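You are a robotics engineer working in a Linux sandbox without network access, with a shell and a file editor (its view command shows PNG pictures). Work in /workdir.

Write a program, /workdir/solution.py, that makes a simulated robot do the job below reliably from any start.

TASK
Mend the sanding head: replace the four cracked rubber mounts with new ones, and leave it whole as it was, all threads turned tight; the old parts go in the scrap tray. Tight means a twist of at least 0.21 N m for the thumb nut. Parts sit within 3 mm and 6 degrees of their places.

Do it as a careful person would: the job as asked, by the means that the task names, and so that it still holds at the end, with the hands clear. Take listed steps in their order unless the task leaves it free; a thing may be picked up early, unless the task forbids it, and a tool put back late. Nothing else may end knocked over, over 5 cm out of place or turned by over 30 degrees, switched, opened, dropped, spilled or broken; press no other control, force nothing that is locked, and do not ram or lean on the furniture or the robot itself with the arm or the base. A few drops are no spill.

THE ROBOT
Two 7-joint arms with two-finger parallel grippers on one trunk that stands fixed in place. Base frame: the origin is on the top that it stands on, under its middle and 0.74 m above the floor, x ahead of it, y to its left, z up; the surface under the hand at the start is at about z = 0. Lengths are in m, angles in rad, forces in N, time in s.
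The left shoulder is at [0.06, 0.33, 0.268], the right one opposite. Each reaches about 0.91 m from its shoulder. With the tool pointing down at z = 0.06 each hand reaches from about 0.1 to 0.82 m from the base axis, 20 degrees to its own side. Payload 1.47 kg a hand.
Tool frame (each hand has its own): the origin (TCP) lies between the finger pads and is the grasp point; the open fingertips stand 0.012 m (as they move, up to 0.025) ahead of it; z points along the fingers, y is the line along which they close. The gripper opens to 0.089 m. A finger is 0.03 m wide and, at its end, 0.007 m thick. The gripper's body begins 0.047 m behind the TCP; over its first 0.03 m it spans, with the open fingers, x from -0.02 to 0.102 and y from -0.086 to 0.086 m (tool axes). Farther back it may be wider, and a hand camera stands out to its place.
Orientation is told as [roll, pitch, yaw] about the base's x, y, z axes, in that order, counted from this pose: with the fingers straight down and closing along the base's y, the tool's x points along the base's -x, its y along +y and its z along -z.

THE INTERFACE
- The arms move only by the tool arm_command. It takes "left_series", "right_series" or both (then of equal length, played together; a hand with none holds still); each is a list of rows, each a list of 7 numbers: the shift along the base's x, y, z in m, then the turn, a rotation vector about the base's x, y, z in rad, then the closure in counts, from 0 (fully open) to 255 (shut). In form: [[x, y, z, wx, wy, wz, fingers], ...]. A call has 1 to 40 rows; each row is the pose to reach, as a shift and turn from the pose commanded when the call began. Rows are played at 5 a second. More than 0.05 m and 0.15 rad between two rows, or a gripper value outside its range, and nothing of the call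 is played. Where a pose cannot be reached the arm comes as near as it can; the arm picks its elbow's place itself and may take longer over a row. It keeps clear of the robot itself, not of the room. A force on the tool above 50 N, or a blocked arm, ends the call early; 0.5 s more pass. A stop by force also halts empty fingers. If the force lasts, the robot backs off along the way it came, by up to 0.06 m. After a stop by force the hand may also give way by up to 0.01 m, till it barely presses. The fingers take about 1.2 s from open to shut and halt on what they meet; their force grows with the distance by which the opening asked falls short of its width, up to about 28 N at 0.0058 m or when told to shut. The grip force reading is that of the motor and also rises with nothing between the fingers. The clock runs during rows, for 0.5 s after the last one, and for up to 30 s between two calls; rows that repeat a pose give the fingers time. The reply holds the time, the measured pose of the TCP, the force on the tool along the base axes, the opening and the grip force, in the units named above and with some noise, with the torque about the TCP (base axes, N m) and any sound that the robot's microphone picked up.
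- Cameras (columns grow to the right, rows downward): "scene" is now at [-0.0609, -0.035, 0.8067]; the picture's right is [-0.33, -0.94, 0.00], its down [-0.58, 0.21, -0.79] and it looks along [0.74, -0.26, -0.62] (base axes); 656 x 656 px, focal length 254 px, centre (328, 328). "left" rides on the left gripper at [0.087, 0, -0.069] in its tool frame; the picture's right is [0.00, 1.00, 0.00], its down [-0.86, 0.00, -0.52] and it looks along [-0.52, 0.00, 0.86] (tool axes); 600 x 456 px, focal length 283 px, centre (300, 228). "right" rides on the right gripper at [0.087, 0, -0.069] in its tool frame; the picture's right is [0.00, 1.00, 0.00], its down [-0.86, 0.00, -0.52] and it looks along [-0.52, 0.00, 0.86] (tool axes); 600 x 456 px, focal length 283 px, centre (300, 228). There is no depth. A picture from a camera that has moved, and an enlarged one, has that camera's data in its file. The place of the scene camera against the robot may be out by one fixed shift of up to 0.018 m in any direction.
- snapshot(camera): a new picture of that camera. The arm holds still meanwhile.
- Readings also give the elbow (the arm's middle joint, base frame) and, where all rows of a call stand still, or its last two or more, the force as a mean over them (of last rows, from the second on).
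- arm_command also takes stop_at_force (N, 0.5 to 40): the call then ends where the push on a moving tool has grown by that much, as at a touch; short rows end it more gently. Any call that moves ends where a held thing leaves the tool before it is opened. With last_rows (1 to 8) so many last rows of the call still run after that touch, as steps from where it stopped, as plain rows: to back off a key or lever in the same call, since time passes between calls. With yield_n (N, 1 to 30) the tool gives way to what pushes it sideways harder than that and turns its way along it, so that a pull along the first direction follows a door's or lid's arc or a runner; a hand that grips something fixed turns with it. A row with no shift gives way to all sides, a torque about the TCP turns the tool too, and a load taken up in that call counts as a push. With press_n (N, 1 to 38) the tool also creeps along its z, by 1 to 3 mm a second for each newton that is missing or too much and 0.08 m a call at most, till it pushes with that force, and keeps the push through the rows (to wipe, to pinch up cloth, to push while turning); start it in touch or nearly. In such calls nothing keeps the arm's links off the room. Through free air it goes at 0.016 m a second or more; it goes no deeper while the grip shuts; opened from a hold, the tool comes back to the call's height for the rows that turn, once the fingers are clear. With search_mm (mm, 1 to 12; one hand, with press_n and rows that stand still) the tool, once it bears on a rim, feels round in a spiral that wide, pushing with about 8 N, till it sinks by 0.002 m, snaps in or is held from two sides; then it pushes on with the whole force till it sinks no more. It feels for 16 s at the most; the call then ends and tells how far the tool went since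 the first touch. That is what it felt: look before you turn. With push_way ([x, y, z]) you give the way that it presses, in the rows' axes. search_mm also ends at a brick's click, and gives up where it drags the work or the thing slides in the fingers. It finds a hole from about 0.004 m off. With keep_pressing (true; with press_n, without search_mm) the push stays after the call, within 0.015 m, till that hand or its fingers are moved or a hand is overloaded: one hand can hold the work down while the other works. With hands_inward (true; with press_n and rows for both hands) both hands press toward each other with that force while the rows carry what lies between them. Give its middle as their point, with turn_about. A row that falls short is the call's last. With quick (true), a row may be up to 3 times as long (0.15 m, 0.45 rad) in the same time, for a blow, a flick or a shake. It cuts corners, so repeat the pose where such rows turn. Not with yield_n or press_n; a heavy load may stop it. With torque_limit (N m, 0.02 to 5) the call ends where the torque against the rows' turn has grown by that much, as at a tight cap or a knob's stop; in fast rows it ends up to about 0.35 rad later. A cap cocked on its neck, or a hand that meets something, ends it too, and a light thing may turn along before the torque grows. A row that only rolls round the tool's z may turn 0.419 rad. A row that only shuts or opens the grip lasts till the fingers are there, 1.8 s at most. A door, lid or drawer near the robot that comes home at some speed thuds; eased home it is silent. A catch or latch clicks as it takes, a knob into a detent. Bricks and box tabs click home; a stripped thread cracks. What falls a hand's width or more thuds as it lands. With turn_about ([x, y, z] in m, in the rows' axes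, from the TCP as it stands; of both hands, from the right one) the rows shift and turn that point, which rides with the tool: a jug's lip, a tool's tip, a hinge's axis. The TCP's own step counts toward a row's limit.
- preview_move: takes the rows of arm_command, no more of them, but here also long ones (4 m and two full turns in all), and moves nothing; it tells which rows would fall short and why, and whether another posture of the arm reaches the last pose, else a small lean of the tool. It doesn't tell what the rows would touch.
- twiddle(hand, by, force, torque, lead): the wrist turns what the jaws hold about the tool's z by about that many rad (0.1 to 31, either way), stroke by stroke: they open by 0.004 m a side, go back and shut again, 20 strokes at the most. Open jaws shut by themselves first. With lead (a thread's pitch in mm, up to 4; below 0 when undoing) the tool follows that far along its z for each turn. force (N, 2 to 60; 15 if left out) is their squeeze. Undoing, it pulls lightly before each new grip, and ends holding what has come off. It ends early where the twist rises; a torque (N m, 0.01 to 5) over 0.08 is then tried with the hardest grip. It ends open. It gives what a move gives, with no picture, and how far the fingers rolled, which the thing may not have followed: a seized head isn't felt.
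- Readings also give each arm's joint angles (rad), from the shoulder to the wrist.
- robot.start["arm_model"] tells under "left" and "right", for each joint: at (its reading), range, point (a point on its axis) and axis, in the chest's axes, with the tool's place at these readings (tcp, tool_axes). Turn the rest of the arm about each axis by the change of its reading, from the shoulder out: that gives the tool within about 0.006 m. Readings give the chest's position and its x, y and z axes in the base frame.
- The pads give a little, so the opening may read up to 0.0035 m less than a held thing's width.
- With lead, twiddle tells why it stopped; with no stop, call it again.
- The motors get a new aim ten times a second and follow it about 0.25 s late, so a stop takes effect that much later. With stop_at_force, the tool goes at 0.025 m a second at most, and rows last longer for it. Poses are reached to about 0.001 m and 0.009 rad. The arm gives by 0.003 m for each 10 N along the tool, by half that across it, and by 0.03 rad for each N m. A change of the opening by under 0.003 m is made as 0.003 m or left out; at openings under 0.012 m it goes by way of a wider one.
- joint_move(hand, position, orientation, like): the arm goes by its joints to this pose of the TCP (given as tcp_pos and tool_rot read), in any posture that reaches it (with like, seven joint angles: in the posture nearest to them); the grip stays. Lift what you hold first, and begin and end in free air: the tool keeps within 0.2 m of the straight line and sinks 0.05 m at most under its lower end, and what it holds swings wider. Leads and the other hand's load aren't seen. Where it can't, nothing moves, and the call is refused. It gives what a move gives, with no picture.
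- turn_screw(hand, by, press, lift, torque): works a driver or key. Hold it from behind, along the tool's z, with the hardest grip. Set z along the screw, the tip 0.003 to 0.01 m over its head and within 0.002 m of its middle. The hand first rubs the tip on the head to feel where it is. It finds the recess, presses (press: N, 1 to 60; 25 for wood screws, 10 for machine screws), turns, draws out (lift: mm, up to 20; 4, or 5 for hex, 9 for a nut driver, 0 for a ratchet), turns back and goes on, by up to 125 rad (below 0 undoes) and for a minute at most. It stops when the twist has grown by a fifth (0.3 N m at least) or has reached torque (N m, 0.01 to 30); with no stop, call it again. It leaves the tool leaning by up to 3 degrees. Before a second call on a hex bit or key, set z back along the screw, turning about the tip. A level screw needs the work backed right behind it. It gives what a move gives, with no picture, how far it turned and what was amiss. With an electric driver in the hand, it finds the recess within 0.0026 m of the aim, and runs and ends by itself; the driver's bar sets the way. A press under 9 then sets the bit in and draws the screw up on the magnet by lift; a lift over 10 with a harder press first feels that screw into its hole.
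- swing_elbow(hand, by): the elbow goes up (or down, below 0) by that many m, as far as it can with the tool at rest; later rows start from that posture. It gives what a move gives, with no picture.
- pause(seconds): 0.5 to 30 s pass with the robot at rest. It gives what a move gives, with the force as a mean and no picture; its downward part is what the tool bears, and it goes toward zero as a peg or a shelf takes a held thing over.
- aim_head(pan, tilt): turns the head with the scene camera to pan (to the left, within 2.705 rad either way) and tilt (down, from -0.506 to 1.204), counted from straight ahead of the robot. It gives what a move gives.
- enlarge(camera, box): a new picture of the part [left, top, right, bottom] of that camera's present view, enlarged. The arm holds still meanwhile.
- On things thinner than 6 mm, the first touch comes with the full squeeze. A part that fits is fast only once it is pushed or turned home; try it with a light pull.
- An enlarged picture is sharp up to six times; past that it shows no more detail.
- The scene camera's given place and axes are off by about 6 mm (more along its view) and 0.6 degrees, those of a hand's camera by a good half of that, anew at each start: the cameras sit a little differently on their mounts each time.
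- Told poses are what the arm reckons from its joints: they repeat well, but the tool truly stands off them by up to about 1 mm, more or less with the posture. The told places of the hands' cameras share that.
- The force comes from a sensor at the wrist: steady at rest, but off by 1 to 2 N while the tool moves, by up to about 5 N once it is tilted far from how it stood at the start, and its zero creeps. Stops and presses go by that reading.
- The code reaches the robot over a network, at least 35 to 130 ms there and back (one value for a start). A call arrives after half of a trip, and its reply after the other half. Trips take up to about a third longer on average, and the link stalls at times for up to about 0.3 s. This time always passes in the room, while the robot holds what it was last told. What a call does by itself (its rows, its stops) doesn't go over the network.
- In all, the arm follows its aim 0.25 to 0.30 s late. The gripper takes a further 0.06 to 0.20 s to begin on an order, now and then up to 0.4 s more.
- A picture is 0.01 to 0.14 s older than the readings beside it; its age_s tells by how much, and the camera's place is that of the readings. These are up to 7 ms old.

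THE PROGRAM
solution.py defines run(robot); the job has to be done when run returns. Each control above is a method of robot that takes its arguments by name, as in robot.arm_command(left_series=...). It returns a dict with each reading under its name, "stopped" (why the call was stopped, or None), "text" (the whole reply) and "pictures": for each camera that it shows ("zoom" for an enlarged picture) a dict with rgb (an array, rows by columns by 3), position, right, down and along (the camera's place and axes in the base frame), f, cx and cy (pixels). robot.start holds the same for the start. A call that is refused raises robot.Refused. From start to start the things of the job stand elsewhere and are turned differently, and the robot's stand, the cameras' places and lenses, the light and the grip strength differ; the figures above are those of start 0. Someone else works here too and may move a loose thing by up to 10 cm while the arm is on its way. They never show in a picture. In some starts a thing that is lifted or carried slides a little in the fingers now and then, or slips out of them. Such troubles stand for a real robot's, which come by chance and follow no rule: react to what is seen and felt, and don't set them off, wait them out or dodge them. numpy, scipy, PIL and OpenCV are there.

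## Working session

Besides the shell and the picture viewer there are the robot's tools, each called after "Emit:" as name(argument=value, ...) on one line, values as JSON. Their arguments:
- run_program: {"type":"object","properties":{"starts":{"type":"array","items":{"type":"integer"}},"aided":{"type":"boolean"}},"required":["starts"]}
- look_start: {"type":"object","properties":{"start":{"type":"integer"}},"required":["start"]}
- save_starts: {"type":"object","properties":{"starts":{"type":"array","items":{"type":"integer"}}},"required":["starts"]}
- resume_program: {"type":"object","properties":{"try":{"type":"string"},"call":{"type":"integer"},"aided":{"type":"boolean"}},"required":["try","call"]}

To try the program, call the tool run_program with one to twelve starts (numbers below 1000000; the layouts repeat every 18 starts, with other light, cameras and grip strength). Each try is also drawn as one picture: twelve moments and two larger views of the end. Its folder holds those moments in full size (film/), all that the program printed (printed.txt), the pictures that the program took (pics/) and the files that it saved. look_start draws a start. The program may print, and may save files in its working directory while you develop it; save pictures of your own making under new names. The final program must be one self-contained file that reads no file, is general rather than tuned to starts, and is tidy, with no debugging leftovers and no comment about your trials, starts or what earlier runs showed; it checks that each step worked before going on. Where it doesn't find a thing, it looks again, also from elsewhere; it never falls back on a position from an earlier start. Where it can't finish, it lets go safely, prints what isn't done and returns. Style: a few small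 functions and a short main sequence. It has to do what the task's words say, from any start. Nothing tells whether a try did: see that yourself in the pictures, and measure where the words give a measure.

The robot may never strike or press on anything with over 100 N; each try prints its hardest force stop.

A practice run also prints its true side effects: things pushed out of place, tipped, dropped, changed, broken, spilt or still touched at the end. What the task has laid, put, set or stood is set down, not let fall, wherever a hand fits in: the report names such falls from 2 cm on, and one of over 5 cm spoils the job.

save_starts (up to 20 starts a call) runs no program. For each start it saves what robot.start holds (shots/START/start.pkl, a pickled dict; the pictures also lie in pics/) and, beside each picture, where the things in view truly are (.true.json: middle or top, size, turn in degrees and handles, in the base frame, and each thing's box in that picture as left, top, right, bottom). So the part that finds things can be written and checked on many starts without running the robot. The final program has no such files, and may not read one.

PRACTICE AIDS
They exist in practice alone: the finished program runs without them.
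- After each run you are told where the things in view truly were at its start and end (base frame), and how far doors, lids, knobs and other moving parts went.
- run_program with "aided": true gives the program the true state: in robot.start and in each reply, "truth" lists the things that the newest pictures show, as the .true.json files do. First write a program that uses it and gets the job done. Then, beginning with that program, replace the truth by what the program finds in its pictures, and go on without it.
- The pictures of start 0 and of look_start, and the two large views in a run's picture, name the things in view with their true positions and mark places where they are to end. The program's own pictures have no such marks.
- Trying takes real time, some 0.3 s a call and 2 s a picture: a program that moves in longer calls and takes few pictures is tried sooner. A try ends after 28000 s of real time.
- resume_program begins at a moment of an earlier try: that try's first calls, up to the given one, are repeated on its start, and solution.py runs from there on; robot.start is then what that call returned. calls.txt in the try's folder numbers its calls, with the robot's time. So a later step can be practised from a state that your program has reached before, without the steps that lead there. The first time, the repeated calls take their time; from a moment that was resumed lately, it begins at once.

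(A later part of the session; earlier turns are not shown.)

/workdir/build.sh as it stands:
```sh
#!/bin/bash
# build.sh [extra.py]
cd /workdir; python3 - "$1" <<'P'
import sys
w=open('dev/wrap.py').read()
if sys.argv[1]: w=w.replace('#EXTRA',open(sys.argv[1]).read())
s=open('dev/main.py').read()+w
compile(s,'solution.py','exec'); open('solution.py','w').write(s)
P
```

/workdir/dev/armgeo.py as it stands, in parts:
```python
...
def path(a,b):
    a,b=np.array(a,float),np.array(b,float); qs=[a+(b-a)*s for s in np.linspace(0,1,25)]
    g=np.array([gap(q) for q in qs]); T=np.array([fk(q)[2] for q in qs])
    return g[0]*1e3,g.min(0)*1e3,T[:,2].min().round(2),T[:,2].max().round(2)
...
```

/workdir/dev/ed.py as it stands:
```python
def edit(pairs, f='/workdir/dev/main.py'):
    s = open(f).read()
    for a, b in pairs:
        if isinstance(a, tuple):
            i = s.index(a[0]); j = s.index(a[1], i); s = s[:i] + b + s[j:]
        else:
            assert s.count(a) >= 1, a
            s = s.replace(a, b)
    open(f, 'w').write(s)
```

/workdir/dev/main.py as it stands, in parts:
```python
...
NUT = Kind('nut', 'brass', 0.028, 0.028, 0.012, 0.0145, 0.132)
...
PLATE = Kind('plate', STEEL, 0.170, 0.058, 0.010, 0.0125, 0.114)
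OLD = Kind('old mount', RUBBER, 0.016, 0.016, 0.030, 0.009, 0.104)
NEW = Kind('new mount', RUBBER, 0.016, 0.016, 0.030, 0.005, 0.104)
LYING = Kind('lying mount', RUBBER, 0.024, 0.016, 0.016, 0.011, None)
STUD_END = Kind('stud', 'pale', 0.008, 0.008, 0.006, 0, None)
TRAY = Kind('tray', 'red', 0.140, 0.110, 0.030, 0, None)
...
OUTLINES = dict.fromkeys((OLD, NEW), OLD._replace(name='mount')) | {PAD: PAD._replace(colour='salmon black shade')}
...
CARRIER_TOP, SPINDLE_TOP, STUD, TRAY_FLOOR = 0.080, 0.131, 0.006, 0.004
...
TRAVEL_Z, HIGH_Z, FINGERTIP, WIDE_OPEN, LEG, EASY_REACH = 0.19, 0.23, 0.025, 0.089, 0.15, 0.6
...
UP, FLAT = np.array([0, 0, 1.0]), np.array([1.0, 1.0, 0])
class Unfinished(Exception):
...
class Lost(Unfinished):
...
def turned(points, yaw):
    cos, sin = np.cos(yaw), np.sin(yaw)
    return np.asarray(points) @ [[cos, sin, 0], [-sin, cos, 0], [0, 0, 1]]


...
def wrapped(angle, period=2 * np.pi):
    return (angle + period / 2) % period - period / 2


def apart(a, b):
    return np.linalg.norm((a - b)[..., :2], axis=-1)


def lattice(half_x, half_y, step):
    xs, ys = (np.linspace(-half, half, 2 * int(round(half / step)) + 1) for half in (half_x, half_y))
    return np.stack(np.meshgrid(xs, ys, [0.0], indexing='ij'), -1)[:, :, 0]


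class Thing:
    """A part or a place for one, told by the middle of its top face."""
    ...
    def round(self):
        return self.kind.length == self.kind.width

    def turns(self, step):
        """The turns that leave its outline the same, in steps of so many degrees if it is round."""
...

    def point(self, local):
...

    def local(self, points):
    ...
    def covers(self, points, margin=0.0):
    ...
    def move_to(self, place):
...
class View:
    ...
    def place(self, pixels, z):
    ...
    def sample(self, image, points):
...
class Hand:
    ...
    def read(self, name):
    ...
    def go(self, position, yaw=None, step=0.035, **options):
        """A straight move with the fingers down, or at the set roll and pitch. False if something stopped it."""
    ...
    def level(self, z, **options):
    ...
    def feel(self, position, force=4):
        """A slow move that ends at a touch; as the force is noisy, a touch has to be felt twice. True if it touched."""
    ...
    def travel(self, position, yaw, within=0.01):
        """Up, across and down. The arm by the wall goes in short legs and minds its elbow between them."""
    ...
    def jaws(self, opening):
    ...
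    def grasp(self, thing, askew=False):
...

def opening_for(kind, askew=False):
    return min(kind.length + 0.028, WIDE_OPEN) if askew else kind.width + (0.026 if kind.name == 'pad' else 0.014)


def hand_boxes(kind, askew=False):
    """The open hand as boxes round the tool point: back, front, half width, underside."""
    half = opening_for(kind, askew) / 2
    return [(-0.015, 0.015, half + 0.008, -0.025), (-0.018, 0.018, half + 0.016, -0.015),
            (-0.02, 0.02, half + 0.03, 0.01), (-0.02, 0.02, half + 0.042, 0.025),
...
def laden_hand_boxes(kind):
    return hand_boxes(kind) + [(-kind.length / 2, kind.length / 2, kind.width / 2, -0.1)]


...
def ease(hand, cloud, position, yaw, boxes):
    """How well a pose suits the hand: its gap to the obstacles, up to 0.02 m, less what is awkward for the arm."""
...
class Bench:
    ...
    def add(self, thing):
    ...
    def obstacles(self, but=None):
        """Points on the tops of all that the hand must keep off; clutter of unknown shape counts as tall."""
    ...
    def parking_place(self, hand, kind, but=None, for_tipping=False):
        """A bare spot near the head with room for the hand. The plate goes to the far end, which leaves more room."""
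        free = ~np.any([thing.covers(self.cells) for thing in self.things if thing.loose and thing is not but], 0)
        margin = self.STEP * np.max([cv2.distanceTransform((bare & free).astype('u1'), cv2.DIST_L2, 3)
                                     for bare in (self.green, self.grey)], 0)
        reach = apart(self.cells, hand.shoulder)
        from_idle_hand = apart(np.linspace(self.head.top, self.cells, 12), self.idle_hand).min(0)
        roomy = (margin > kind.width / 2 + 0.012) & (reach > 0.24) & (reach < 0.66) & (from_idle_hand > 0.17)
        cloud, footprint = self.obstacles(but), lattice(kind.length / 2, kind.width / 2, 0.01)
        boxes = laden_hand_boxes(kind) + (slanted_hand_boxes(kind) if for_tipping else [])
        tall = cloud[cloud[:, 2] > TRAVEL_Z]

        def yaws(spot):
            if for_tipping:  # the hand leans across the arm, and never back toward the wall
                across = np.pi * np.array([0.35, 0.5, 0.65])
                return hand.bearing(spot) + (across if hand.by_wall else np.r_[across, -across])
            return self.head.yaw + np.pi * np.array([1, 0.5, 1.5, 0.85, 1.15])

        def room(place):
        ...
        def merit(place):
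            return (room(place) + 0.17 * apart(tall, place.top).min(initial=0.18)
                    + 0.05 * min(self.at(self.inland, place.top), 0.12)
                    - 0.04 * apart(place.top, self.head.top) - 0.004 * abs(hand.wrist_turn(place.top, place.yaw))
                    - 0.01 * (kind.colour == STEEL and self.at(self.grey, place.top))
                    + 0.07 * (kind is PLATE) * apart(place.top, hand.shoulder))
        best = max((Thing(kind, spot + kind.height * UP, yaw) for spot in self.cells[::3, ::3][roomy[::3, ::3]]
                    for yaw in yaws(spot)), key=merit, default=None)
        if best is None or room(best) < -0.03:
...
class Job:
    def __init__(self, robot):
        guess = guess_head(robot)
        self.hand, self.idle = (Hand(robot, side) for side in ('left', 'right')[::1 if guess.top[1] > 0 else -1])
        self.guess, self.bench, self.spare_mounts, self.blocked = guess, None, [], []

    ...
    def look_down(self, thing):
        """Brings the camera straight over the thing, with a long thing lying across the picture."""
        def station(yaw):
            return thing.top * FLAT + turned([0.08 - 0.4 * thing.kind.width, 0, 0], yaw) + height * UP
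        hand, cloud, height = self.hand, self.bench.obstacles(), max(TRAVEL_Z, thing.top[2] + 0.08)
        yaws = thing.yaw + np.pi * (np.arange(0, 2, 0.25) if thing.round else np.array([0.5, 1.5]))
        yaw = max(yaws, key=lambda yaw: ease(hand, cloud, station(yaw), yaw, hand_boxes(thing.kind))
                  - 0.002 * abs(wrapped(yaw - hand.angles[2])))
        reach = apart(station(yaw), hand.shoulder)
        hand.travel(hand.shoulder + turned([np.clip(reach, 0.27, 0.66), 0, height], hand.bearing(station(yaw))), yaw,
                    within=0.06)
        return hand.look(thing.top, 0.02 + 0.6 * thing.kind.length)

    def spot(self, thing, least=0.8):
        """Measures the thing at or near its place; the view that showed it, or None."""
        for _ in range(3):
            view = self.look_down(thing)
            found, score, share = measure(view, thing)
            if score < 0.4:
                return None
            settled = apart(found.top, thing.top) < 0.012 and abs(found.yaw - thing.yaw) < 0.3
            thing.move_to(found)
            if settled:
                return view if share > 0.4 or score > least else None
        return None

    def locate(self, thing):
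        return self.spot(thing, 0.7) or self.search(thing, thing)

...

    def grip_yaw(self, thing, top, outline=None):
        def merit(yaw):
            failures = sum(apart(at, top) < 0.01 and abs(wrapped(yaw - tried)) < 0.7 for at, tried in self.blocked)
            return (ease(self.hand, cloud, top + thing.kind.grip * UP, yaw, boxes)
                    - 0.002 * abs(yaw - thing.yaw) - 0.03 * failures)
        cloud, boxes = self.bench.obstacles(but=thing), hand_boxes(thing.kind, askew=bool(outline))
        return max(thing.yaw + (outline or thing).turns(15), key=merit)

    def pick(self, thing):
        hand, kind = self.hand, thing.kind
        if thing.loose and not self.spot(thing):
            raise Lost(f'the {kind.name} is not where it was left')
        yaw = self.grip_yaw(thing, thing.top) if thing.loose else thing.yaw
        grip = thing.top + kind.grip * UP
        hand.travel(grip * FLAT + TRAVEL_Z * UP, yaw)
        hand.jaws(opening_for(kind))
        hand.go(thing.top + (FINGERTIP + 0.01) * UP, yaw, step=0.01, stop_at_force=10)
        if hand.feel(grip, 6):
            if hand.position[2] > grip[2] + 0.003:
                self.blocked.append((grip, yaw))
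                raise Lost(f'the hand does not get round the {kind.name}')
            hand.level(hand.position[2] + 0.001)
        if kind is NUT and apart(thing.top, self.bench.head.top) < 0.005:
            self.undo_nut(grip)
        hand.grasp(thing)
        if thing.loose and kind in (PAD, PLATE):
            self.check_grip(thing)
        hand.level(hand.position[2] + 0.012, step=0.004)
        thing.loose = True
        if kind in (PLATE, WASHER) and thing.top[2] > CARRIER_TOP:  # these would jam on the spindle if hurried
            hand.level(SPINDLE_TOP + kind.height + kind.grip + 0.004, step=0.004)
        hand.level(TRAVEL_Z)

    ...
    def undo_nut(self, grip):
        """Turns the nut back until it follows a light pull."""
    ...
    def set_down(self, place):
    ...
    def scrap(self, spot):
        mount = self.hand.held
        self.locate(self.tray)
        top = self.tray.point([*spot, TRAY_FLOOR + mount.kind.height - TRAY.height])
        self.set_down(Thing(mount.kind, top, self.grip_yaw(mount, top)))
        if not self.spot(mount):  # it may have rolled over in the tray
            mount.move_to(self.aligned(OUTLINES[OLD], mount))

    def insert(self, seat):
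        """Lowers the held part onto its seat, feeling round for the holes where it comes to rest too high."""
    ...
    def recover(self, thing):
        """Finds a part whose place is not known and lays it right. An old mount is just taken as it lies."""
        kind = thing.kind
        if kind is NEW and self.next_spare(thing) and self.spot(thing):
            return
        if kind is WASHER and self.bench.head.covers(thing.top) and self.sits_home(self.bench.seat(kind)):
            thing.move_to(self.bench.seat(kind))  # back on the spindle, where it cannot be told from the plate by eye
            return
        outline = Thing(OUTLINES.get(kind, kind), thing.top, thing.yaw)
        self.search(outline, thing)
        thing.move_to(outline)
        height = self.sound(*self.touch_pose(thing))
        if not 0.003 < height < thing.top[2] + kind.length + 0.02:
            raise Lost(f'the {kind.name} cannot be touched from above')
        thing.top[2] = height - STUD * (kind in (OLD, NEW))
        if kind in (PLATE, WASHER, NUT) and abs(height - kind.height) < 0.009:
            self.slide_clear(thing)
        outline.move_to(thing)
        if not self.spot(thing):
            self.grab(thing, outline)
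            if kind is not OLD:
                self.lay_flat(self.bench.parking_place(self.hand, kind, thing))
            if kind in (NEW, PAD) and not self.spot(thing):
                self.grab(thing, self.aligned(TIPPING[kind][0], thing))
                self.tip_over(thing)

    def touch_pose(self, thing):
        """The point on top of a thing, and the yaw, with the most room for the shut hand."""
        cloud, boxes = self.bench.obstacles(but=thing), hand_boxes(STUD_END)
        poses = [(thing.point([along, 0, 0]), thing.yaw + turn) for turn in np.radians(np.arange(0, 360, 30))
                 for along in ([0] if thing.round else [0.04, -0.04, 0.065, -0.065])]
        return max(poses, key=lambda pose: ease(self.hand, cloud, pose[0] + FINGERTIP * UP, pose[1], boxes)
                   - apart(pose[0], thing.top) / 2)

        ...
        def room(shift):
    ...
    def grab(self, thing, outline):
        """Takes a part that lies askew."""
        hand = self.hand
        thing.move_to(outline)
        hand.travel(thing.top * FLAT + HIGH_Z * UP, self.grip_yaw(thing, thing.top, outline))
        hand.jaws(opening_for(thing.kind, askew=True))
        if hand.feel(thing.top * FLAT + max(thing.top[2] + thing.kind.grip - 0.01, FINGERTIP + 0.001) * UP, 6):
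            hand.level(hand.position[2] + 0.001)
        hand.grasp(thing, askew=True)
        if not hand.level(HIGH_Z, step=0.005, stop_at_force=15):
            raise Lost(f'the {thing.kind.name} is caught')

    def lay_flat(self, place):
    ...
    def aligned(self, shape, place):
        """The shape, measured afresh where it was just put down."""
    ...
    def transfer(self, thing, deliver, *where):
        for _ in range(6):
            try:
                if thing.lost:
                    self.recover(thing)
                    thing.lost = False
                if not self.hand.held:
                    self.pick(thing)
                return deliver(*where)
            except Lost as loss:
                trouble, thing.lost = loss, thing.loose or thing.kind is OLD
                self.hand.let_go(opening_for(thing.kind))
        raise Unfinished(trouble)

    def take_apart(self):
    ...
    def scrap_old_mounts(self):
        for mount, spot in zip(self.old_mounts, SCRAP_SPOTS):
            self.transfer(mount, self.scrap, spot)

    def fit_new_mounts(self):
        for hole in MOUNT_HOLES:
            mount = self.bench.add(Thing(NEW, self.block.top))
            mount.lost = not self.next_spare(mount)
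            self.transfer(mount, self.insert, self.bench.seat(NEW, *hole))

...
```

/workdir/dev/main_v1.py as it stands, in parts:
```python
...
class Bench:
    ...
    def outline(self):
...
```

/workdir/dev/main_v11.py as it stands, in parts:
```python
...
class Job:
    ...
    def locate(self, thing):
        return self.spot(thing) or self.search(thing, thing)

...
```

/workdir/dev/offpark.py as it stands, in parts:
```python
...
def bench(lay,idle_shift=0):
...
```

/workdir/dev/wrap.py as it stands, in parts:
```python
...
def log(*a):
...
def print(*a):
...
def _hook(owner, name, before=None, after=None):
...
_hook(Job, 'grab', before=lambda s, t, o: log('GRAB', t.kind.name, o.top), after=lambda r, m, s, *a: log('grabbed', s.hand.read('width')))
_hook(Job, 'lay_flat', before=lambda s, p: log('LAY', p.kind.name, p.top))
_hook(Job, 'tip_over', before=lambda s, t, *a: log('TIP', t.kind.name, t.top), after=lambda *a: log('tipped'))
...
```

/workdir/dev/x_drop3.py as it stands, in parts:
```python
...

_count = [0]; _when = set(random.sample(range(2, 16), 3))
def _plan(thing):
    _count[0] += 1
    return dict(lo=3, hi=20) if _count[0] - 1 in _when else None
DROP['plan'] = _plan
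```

```bash
cd /workdir && cp dev/main.py dev/main_v13.py && python3 - <<'P'
s=open('dev/main.py').read()
def rep(a,b,n=1):
    global s
    assert s.count(a)==n,(a,s.count(a))
    s=s.replace(a,b)
rep('''def opening_for(kind, askew=False):
    return min(kind.length + 0.028, WIDE_OPEN) if askew else kind.width + (0.026 if kind.name == 'pad' else 0.014)


def hand_boxes(kind, askew=False):
    """The open hand as boxes round the tool point: back, front, half width, underside."""
    half = opening_for(kind, askew) / 2
''','''Hold = namedtuple('Hold', 'point yaw opening drawback')


def opening_for(kind):
    return kind.width + (0.026 if kind.name == 'pad' else 0.014)


def holds(thing, askew=False):
    """The ways to take a thing from above. A lying mount can also be taken off its middle, or by its ends."""
    kind = thing.kind
    opening = min(kind.length + 0.028, WIDE_OPEN) if askew else opening_for(kind)
    ways = [(0, opening, 0, 0)]  # turn, opening, shift along the fingers' width, drawback
    if kind is LYING:
        ways = [(0, opening_for(kind), shift, 1.5 * abs(shift)) for shift in (0, 0.014, -0.014)]
        ways += [(np.pi / 2, opening, shift, 0.025 + abs(shift)) for shift in (0, 0.008, -0.008)]
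    return [Hold(thing.top + turned([shift, 0, kind.grip], yaw + turn), yaw + turn, opening, drawback)
            for turn, opening, shift, drawback in ways for yaw in thing.yaw + thing.turns(15)]


def hand_boxes(opening):
    """The open hand as boxes round the tool point: back, front, half width, underside."""
    half = opening / 2
''')
rep("return hand_boxes(kind) + [(","return hand_boxes(opening_for(kind)) + [(")
rep('''        yaw = max(yaws, key=lambda yaw: ease(hand, cloud, station(yaw), yaw, hand_boxes(thing.kind))
''','''        yaw = max(yaws, key=lambda yaw: ease(hand, cloud, station(yaw), yaw, hand_boxes(opening_for(thing.kind)))
''')
rep("hand_boxes(STUD_END)","hand_boxes(opening_for(STUD_END))")
rep('''    def grip_yaw(self, thing, top, outline=None):
        def merit(yaw):
            failures = sum(apart(at, top) < 0.01 and abs(wrapped(yaw - tried)) < 0.7 for at, tried in self.blocked)
            return (ease(self.hand, cloud, top + thing.kind.grip * UP, yaw, boxes)
                    - 0.002 * abs(yaw - thing.yaw) - 0.03 * failures)
        cloud, boxes = self.bench.obstacles(but=thing), hand_boxes(thing.kind, askew=bool(outline))
        return max(thing.yaw + (outline or thing).turns(15), key=merit)
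''','''    def best_hold(self, thing, choices):
        """The hold with the most room for the hand, unless one like it has failed."""
        def merit(hold):
            failures = sum(apart(hold.point, tried.point) < 0.007 and abs(wrapped(hold.yaw - tried.yaw)) < 0.7
                           for tried in self.failed_holds)
            return (ease(self.hand, cloud, hold.point, hold.yaw, hand_boxes(hold.opening)) - hold.drawback
                    - 0.002 * abs(wrapped(hold.yaw - thing.yaw)) - 0.03 * failures)
        cloud = self.bench.obstacles(but=thing)
        return max(choices, key=merit)
''')
rep("self.guess, self.bench, self.spare_mounts, self.blocked = guess","self.guess, self.bench, self.spare_mounts, self.failed_holds = guess")
rep('''        yaw = self.grip_yaw(thing, thing.top) if thing.loose else thing.yaw
        grip = thing.top + kind.grip * UP
        hand.travel(grip * FLAT + TRAVEL_Z * UP, yaw)
        hand.jaws(opening_for(kind))
        hand.go(thing.top + (FINGERTIP + 0.01) * UP, yaw, step=0.01, stop_at_force=10)
        if hand.feel(grip, 6):
            if hand.position[2] > grip[2] + 0.003:
                self.blocked.append((grip, yaw))
                raise Lost(f'the hand does not get round the {kind.name}')
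            hand.level(hand.position[2] + 0.001)
        if kind is NUT and apart(thing.top, self.bench.head.top) < 0.005:
            self.undo_nut(grip)
''','''        hold = self.best_hold(thing, [hold for hold in holds(thing) if thing.loose or np.isclose(hold.yaw, thing.yaw)])
        hand.travel(hold.point * FLAT + TRAVEL_Z * UP, hold.yaw)
        hand.jaws(hold.opening)
        hand.go(thing.top + (FINGERTIP + 0.01) * UP, hold.yaw, step=0.01, stop_at_force=10)
        if hand.feel(hold.point, 6):
            if hand.position[2] > hold.point[2] + 0.003:
                self.failed_holds.append(hold)
                raise Lost(f'the hand does not get round the {kind.name}')
            hand.level(hand.position[2] + 0.001)
        if kind is NUT and apart(thing.top, self.bench.head.top) < 0.005:
            self.undo_nut(hold.point)
''')
rep('''        top = self.tray.point([*spot, TRAY_FLOOR + mount.kind.height - TRAY.height])
        self.set_down(Thing(mount.kind, top, self.grip_yaw(mount, top)))
''','''        place = Thing(OLD, self.tray.point([*spot, TRAY_FLOOR + OLD.height - TRAY.height]), mount.yaw)
        place.yaw = self.best_hold(mount, holds(place)).yaw
        self.set_down(place)
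''')
rep('''        outline.move_to(thing)
        if not self.spot(thing):
            self.grab(thing, outline)
''','''        outline.move_to(thing)
        lying = Thing(LYING, thing.top * FLAT + height * UP, thing.yaw)
        if not self.spot(thing):
            self.grab(thing, lying if kind in (OLD, NEW) and self.spot(lying, 0.4) else outline)
''')
rep('''        hand.travel(thing.top * FLAT + HIGH_Z * UP, self.grip_yaw(thing, thing.top, outline))
        hand.jaws(opening_for(thing.kind, askew=True))
        if hand.feel(thing.top * FLAT + max(thing.top[2] + thing.kind.grip - 0.01, FINGERTIP + 0.001) * UP, 6):
            hand.level(hand.position[2] + 0.001)
        hand.grasp(thing, askew=True)
        if not hand.level(HIGH_Z, step=0.005, stop_at_force=15):
            raise Lost(f'the {thing.kind.name} is caught')
''','''        hold = self.best_hold(thing, holds(outline, askew=True))
        self.failed_holds.append(hold)
        hand.travel(hold.point * FLAT + HIGH_Z * UP, hold.yaw)
        hand.jaws(hold.opening)
        if hand.feel(hold.point * FLAT + max(hold.point[2] - 0.01, FINGERTIP + 0.001) * UP, 6):
            hand.level(hand.position[2] + 0.001)
        hand.grasp(thing, askew=True)
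        if not hand.level(HIGH_Z, step=0.005, stop_at_force=15):
            raise Lost(f'the {thing.kind.name} is caught')
        self.failed_holds.pop()
''')
rep("        raise Unfinished(trouble)\n","        raise trouble\n")
rep('''            self.transfer(mount, self.scrap, spot)
''','''            try:
                self.transfer(mount, self.scrap, spot)
            except Lost:  # one that has fallen into the tray and cannot be taken up again may stay there
                mount.move_to(self.aligned(LYING, mount))
                if not self.tray.covers(mount.top):
                    raise
''')
rep('''        cloud, footprint = self.obstacles(but), lattice(kind.length / 2, kind.width / 2, 0.01)
''','''        if for_tipping:  # the forearm comes down with the hand and needs room from the wall
            roomy &= self.head.local(self.cells)[..., 1] < 0.06
        cloud, footprint = self.obstacles(but), lattice(kind.length / 2, kind.width / 2, 0.01)
''')
open('dev/main.py','w').write(s)
P
awk 'length>120' dev/main.py; python3 -m pyflakes dev/main.py 2>&1 | head
cat > /tmp/tip.py <<'P'
import sys; sys.path.insert(0,'/workdir/dev')
from offpark import *
for lay in range(18):
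    b,hand,tr,bl=bench(lay); out=[]
    ps={}
    for k in (M.PLATE,M.PAD,M.WASHER,M.NUT): ps[k]=b.add(b.parking_place(hand,k))
    b.things=[t for t in b.things if t.loose or t.kind not in ps]
    for k,but in ((M.LYING,None),(M.NUT,ps[M.NUT]),(M.OUTLINES[M.PAD],ps[M.PAD])):
        if k is M.NUT: b.things=[t for t in b.things if t not in (ps[M.PLATE],ps[M.WASHER])]
        try: p=b.parking_place(hand,k,but,True); out.append(f"{k.name} {b.head.local(p.top)[:2]} {np.degrees(p.yaw-b.head.yaw):.0f} r{M.apart(p.top,hand.shoulder):.2f}")
        except M.Unfinished: out.append(k.name+' NONE')
    print(lay,hand.side,np.round(np.degrees(b.head.yaw)),'; '.join(out),flush=True)
P
time python3 /tmp/tip.py
```

```text
python3.13: No module named pyflakes
0 right -45.0 lying mount [-0.39  0.05] -25 r0.31; nut [ 0.14 -0.18] -108 r0.52; pad [ 0.15 -0.11] -102 r0.55
1 left 45.0 lying mount [-0.54 -0.18] 5 r0.43; nut [-0.03 -0.19] 13 r0.54; pad [-0.09 -0.18] 9 r0.49
2 left 45.0 lying mount [-0.54 -0.18] 5 r0.43; nut [-0.54 -0.18] 5 r0.43; pad [-0.54 -0.18] 5 r0.43
3 left 45.0 lying mount [-0.55 -0.18] 3 r0.44; nut [-0.55 -0.18] 3 r0.44; pad [-0.45 -0.16] 16 r0.39
4 right -45.0 lying mount [-0.06 -0.21] -108 r0.32; nut [ 0.02 -0.19] -81 r0.40; pad [-0.35  0.05] 203 r0.31
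5 right -45.0 lying mount [-0.01 -0.21] -109 r0.37; nut [ 0.02 -0.19] -81 r0.40; pad [-0.34  0.01] 199 r0.26
6 left 45.0 lying mount [-0.54 -0.18] 5 r0.43; nut [-0.54 -0.18] 5 r0.43; pad [-0.42 -0.15] 21 r0.37
7 left 45.0 lying mount [-0.54 -0.17] 5 r0.43; nut [-0.54 -0.17] 5 r0.43; pad [-0.43 -0.15] 18 r0.37
8 right -45.0 lying mount [-0.49  0.  ] 14 r0.27; nut [-0.51  0.05] 222 r0.32; pad [-0.36  0.01] 192 r0.27
9 left 45.0 lying mount [-0.54 -0.17] 5 r0.43; nut [-0.54 -0.17] 5 r0.43; pad [-0.54 -0.17] 5 r0.43
10 left 45.0 lying mount [-0.54 -0.18] 5 r0.43; nut [-0.54 -0.18] 5 r0.43; pad [-0.54 -0.18] 5 r0.43
11 right -45.0 lying mount [-0.4  -0.01] -21 r0.25; nut [-0.09 -0.19] -104 r0.30; pad [-0.07 -0.13] -41 r0.33
12 left 45.0 lying mount [-0.55 -0.18] 3 r0.44; nut [-0.55 -0.18] 3 r0.44; pad [-0.54 -0.18] 5 r0.43
13 right -45.0 lying mount [-0.35  0.02] -21 r0.27; nut [-0.35  0.02] -21 r0.27; pad NONE
14 left 45.0 lying mount [-0.54 -0.17] 5 r0.43; nut [-0.54 -0.17] 5 r0.43; pad [-0.54 -0.17] 5 r0.43
15 left 45.0 lying mount [-0.01 -0.19] 41 r0.55; nut [-0.01 -0.19] 41 r0.55; pad [-0.42 -0.13] 20 r0.36
16 right -45.0 lying mount [-0.12 -0.19] -103 r0.27; nut [-0.09 -0.19] -104 r0.30; pad [-0.34 -0.01] 199 r0.25
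17 right -45.0 lying mount NONE; nut [ 0.02 -0.19] -81 r0.40; pad [-0.36  0.05] 203 r0.31
real	1m18.502s
user	1m16.912s
sys	0m1.229s
```

```bash
cd /workdir && python3 - <<'P'
s=open('dev/main.py').read()
def rep(a,b,n=1):
    global s
    assert s.count(a)==n,(a,s.count(a))
    s=s.replace(a,b)
rep('''        if for_tipping:  # the forearm comes down with the hand and needs room from the wall
            roomy &= self.head.local(self.cells)[..., 1] < 0.06
''','')
rep('''                    + 0.07 * (kind is PLATE) * apart(place.top, hand.shoulder))
''','''                    + 0.07 * (kind is PLATE) * apart(place.top, hand.shoulder)
                    - 0.6 * for_tipping * max(0, self.head.local(place.top)[1] - 0.05))
''')
rep('''        """A bare spot near the head with room for the hand. The plate goes to the far end, which leaves more room."""
''','''        """A bare spot near the head with room for the hand. The plate goes to the far end, which leaves more room.
        For tipping, the forearm comes down with the hand and has to stay off the wall."""
''')
open('dev/main.py','w').write(s)
P
sed -i 's/for lay in range(18)/for lay in (0,4,5,8,11,13,16,17)/' /tmp/tip.py; python3 /tmp/tip.py
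```

```text
0 right -45.0 lying mount [-0.39  0.05] -25 r0.31; nut [ 0.14 -0.18] -108 r0.52; pad [ 0.15 -0.11] -102 r0.55
4 right -45.0 lying mount [-0.06 -0.21] -108 r0.32; nut [ 0.02 -0.19] -81 r0.40; pad [-0.35  0.05] 203 r0.31
5 right -45.0 lying mount [-0.01 -0.21] -109 r0.37; nut [ 0.02 -0.19] -81 r0.40; pad [-0.34  0.01] 199 r0.26
8 right -45.0 lying mount [-0.54  0.08] -9 r0.35; nut [-0.51  0.05] 222 r0.32; pad [-0.36  0.01] 192 r0.27
11 right -45.0 lying mount [-0.4  -0.01] -21 r0.25; nut [-0.09 -0.19] -104 r0.30; pad [-0.07 -0.13] -41 r0.33
13 right -45.0 lying mount [-0.35  0.02] -21 r0.27; nut [-0.35  0.02] -21 r0.27; pad NONE
16 right -45.0 lying mount [-0.12 -0.19] -103 r0.27; nut [-0.09 -0.19] -104 r0.30; pad [-0.34 -0.01] 199 r0.25
17 right -45.0 lying mount [-0.54  0.12] -4 r0.41; nut [ 0.02 -0.19] -81 r0.40; pad [-0.36  0.05] 203 r0.31
```

```bash
cd /workdir && python3 - <<'P'
s=open('dev/main.py').read()
def rep(a,b,n=1):
    global s
    assert s.count(a)==n,(a,s.count(a))
    s=s.replace(a,b)
rep('''    def spot(self, thing, least=0.8):
        """Measures the thing at or near its place; the view that showed it, or None."""
''','''    def spot(self, thing, least=None):
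        """Measures the thing at or near its place; the view that showed it, or None."""
        least = least or (0.8 if thing.round else 0.7)
''')
rep("self.spot(thing, 0.7) or self.search","self.spot(thing) or self.search")
open('dev/main.py','w').write(s)
w=open('dev/wrap.py').read()
w=w.replace("_hook(Job, 'lay_flat'","_hook(Job, 'best_hold', after=lambda r, m, s, t, c: log('HOLD', t.kind.name, 'opening %.3f drawback %.3f yaw %.0f' % (r.opening, r.drawback, np.degrees(r.yaw))) if any(h.drawback for h in c) else None)\n_hook(Job, 'lay_flat'",1)
open('dev/wrap.py','w').write(w)
x=open('dev/x_drop3.py').read()
x=x.replace("_when = set(random.sample(range(2, 16), 3))","_when = set(random.sample(range(4, 8), 2) + random.sample(range(8, 12), 1))")
x=x.replace("return dict(lo=3, hi=20) if _count[0] - 1 in _when else None","return (dict(lo=8, hi=24) if _count[0] <= 8 else dict(lo=1, hi=9)) if _count[0] - 1 in _when else None")
x+='''
def _stop(s): raise Unfinished('practice ends here')
_stop.__name__ = 'put_together'
Job.put_together = _stop
'''
open('dev/x_drop4.py','w').write(x)
P
./build.sh dev/x_drop4.py && python3 -c "import ast;ast.parse(open('/workdir/solution.py').read())"
```

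```text
(no output)
```

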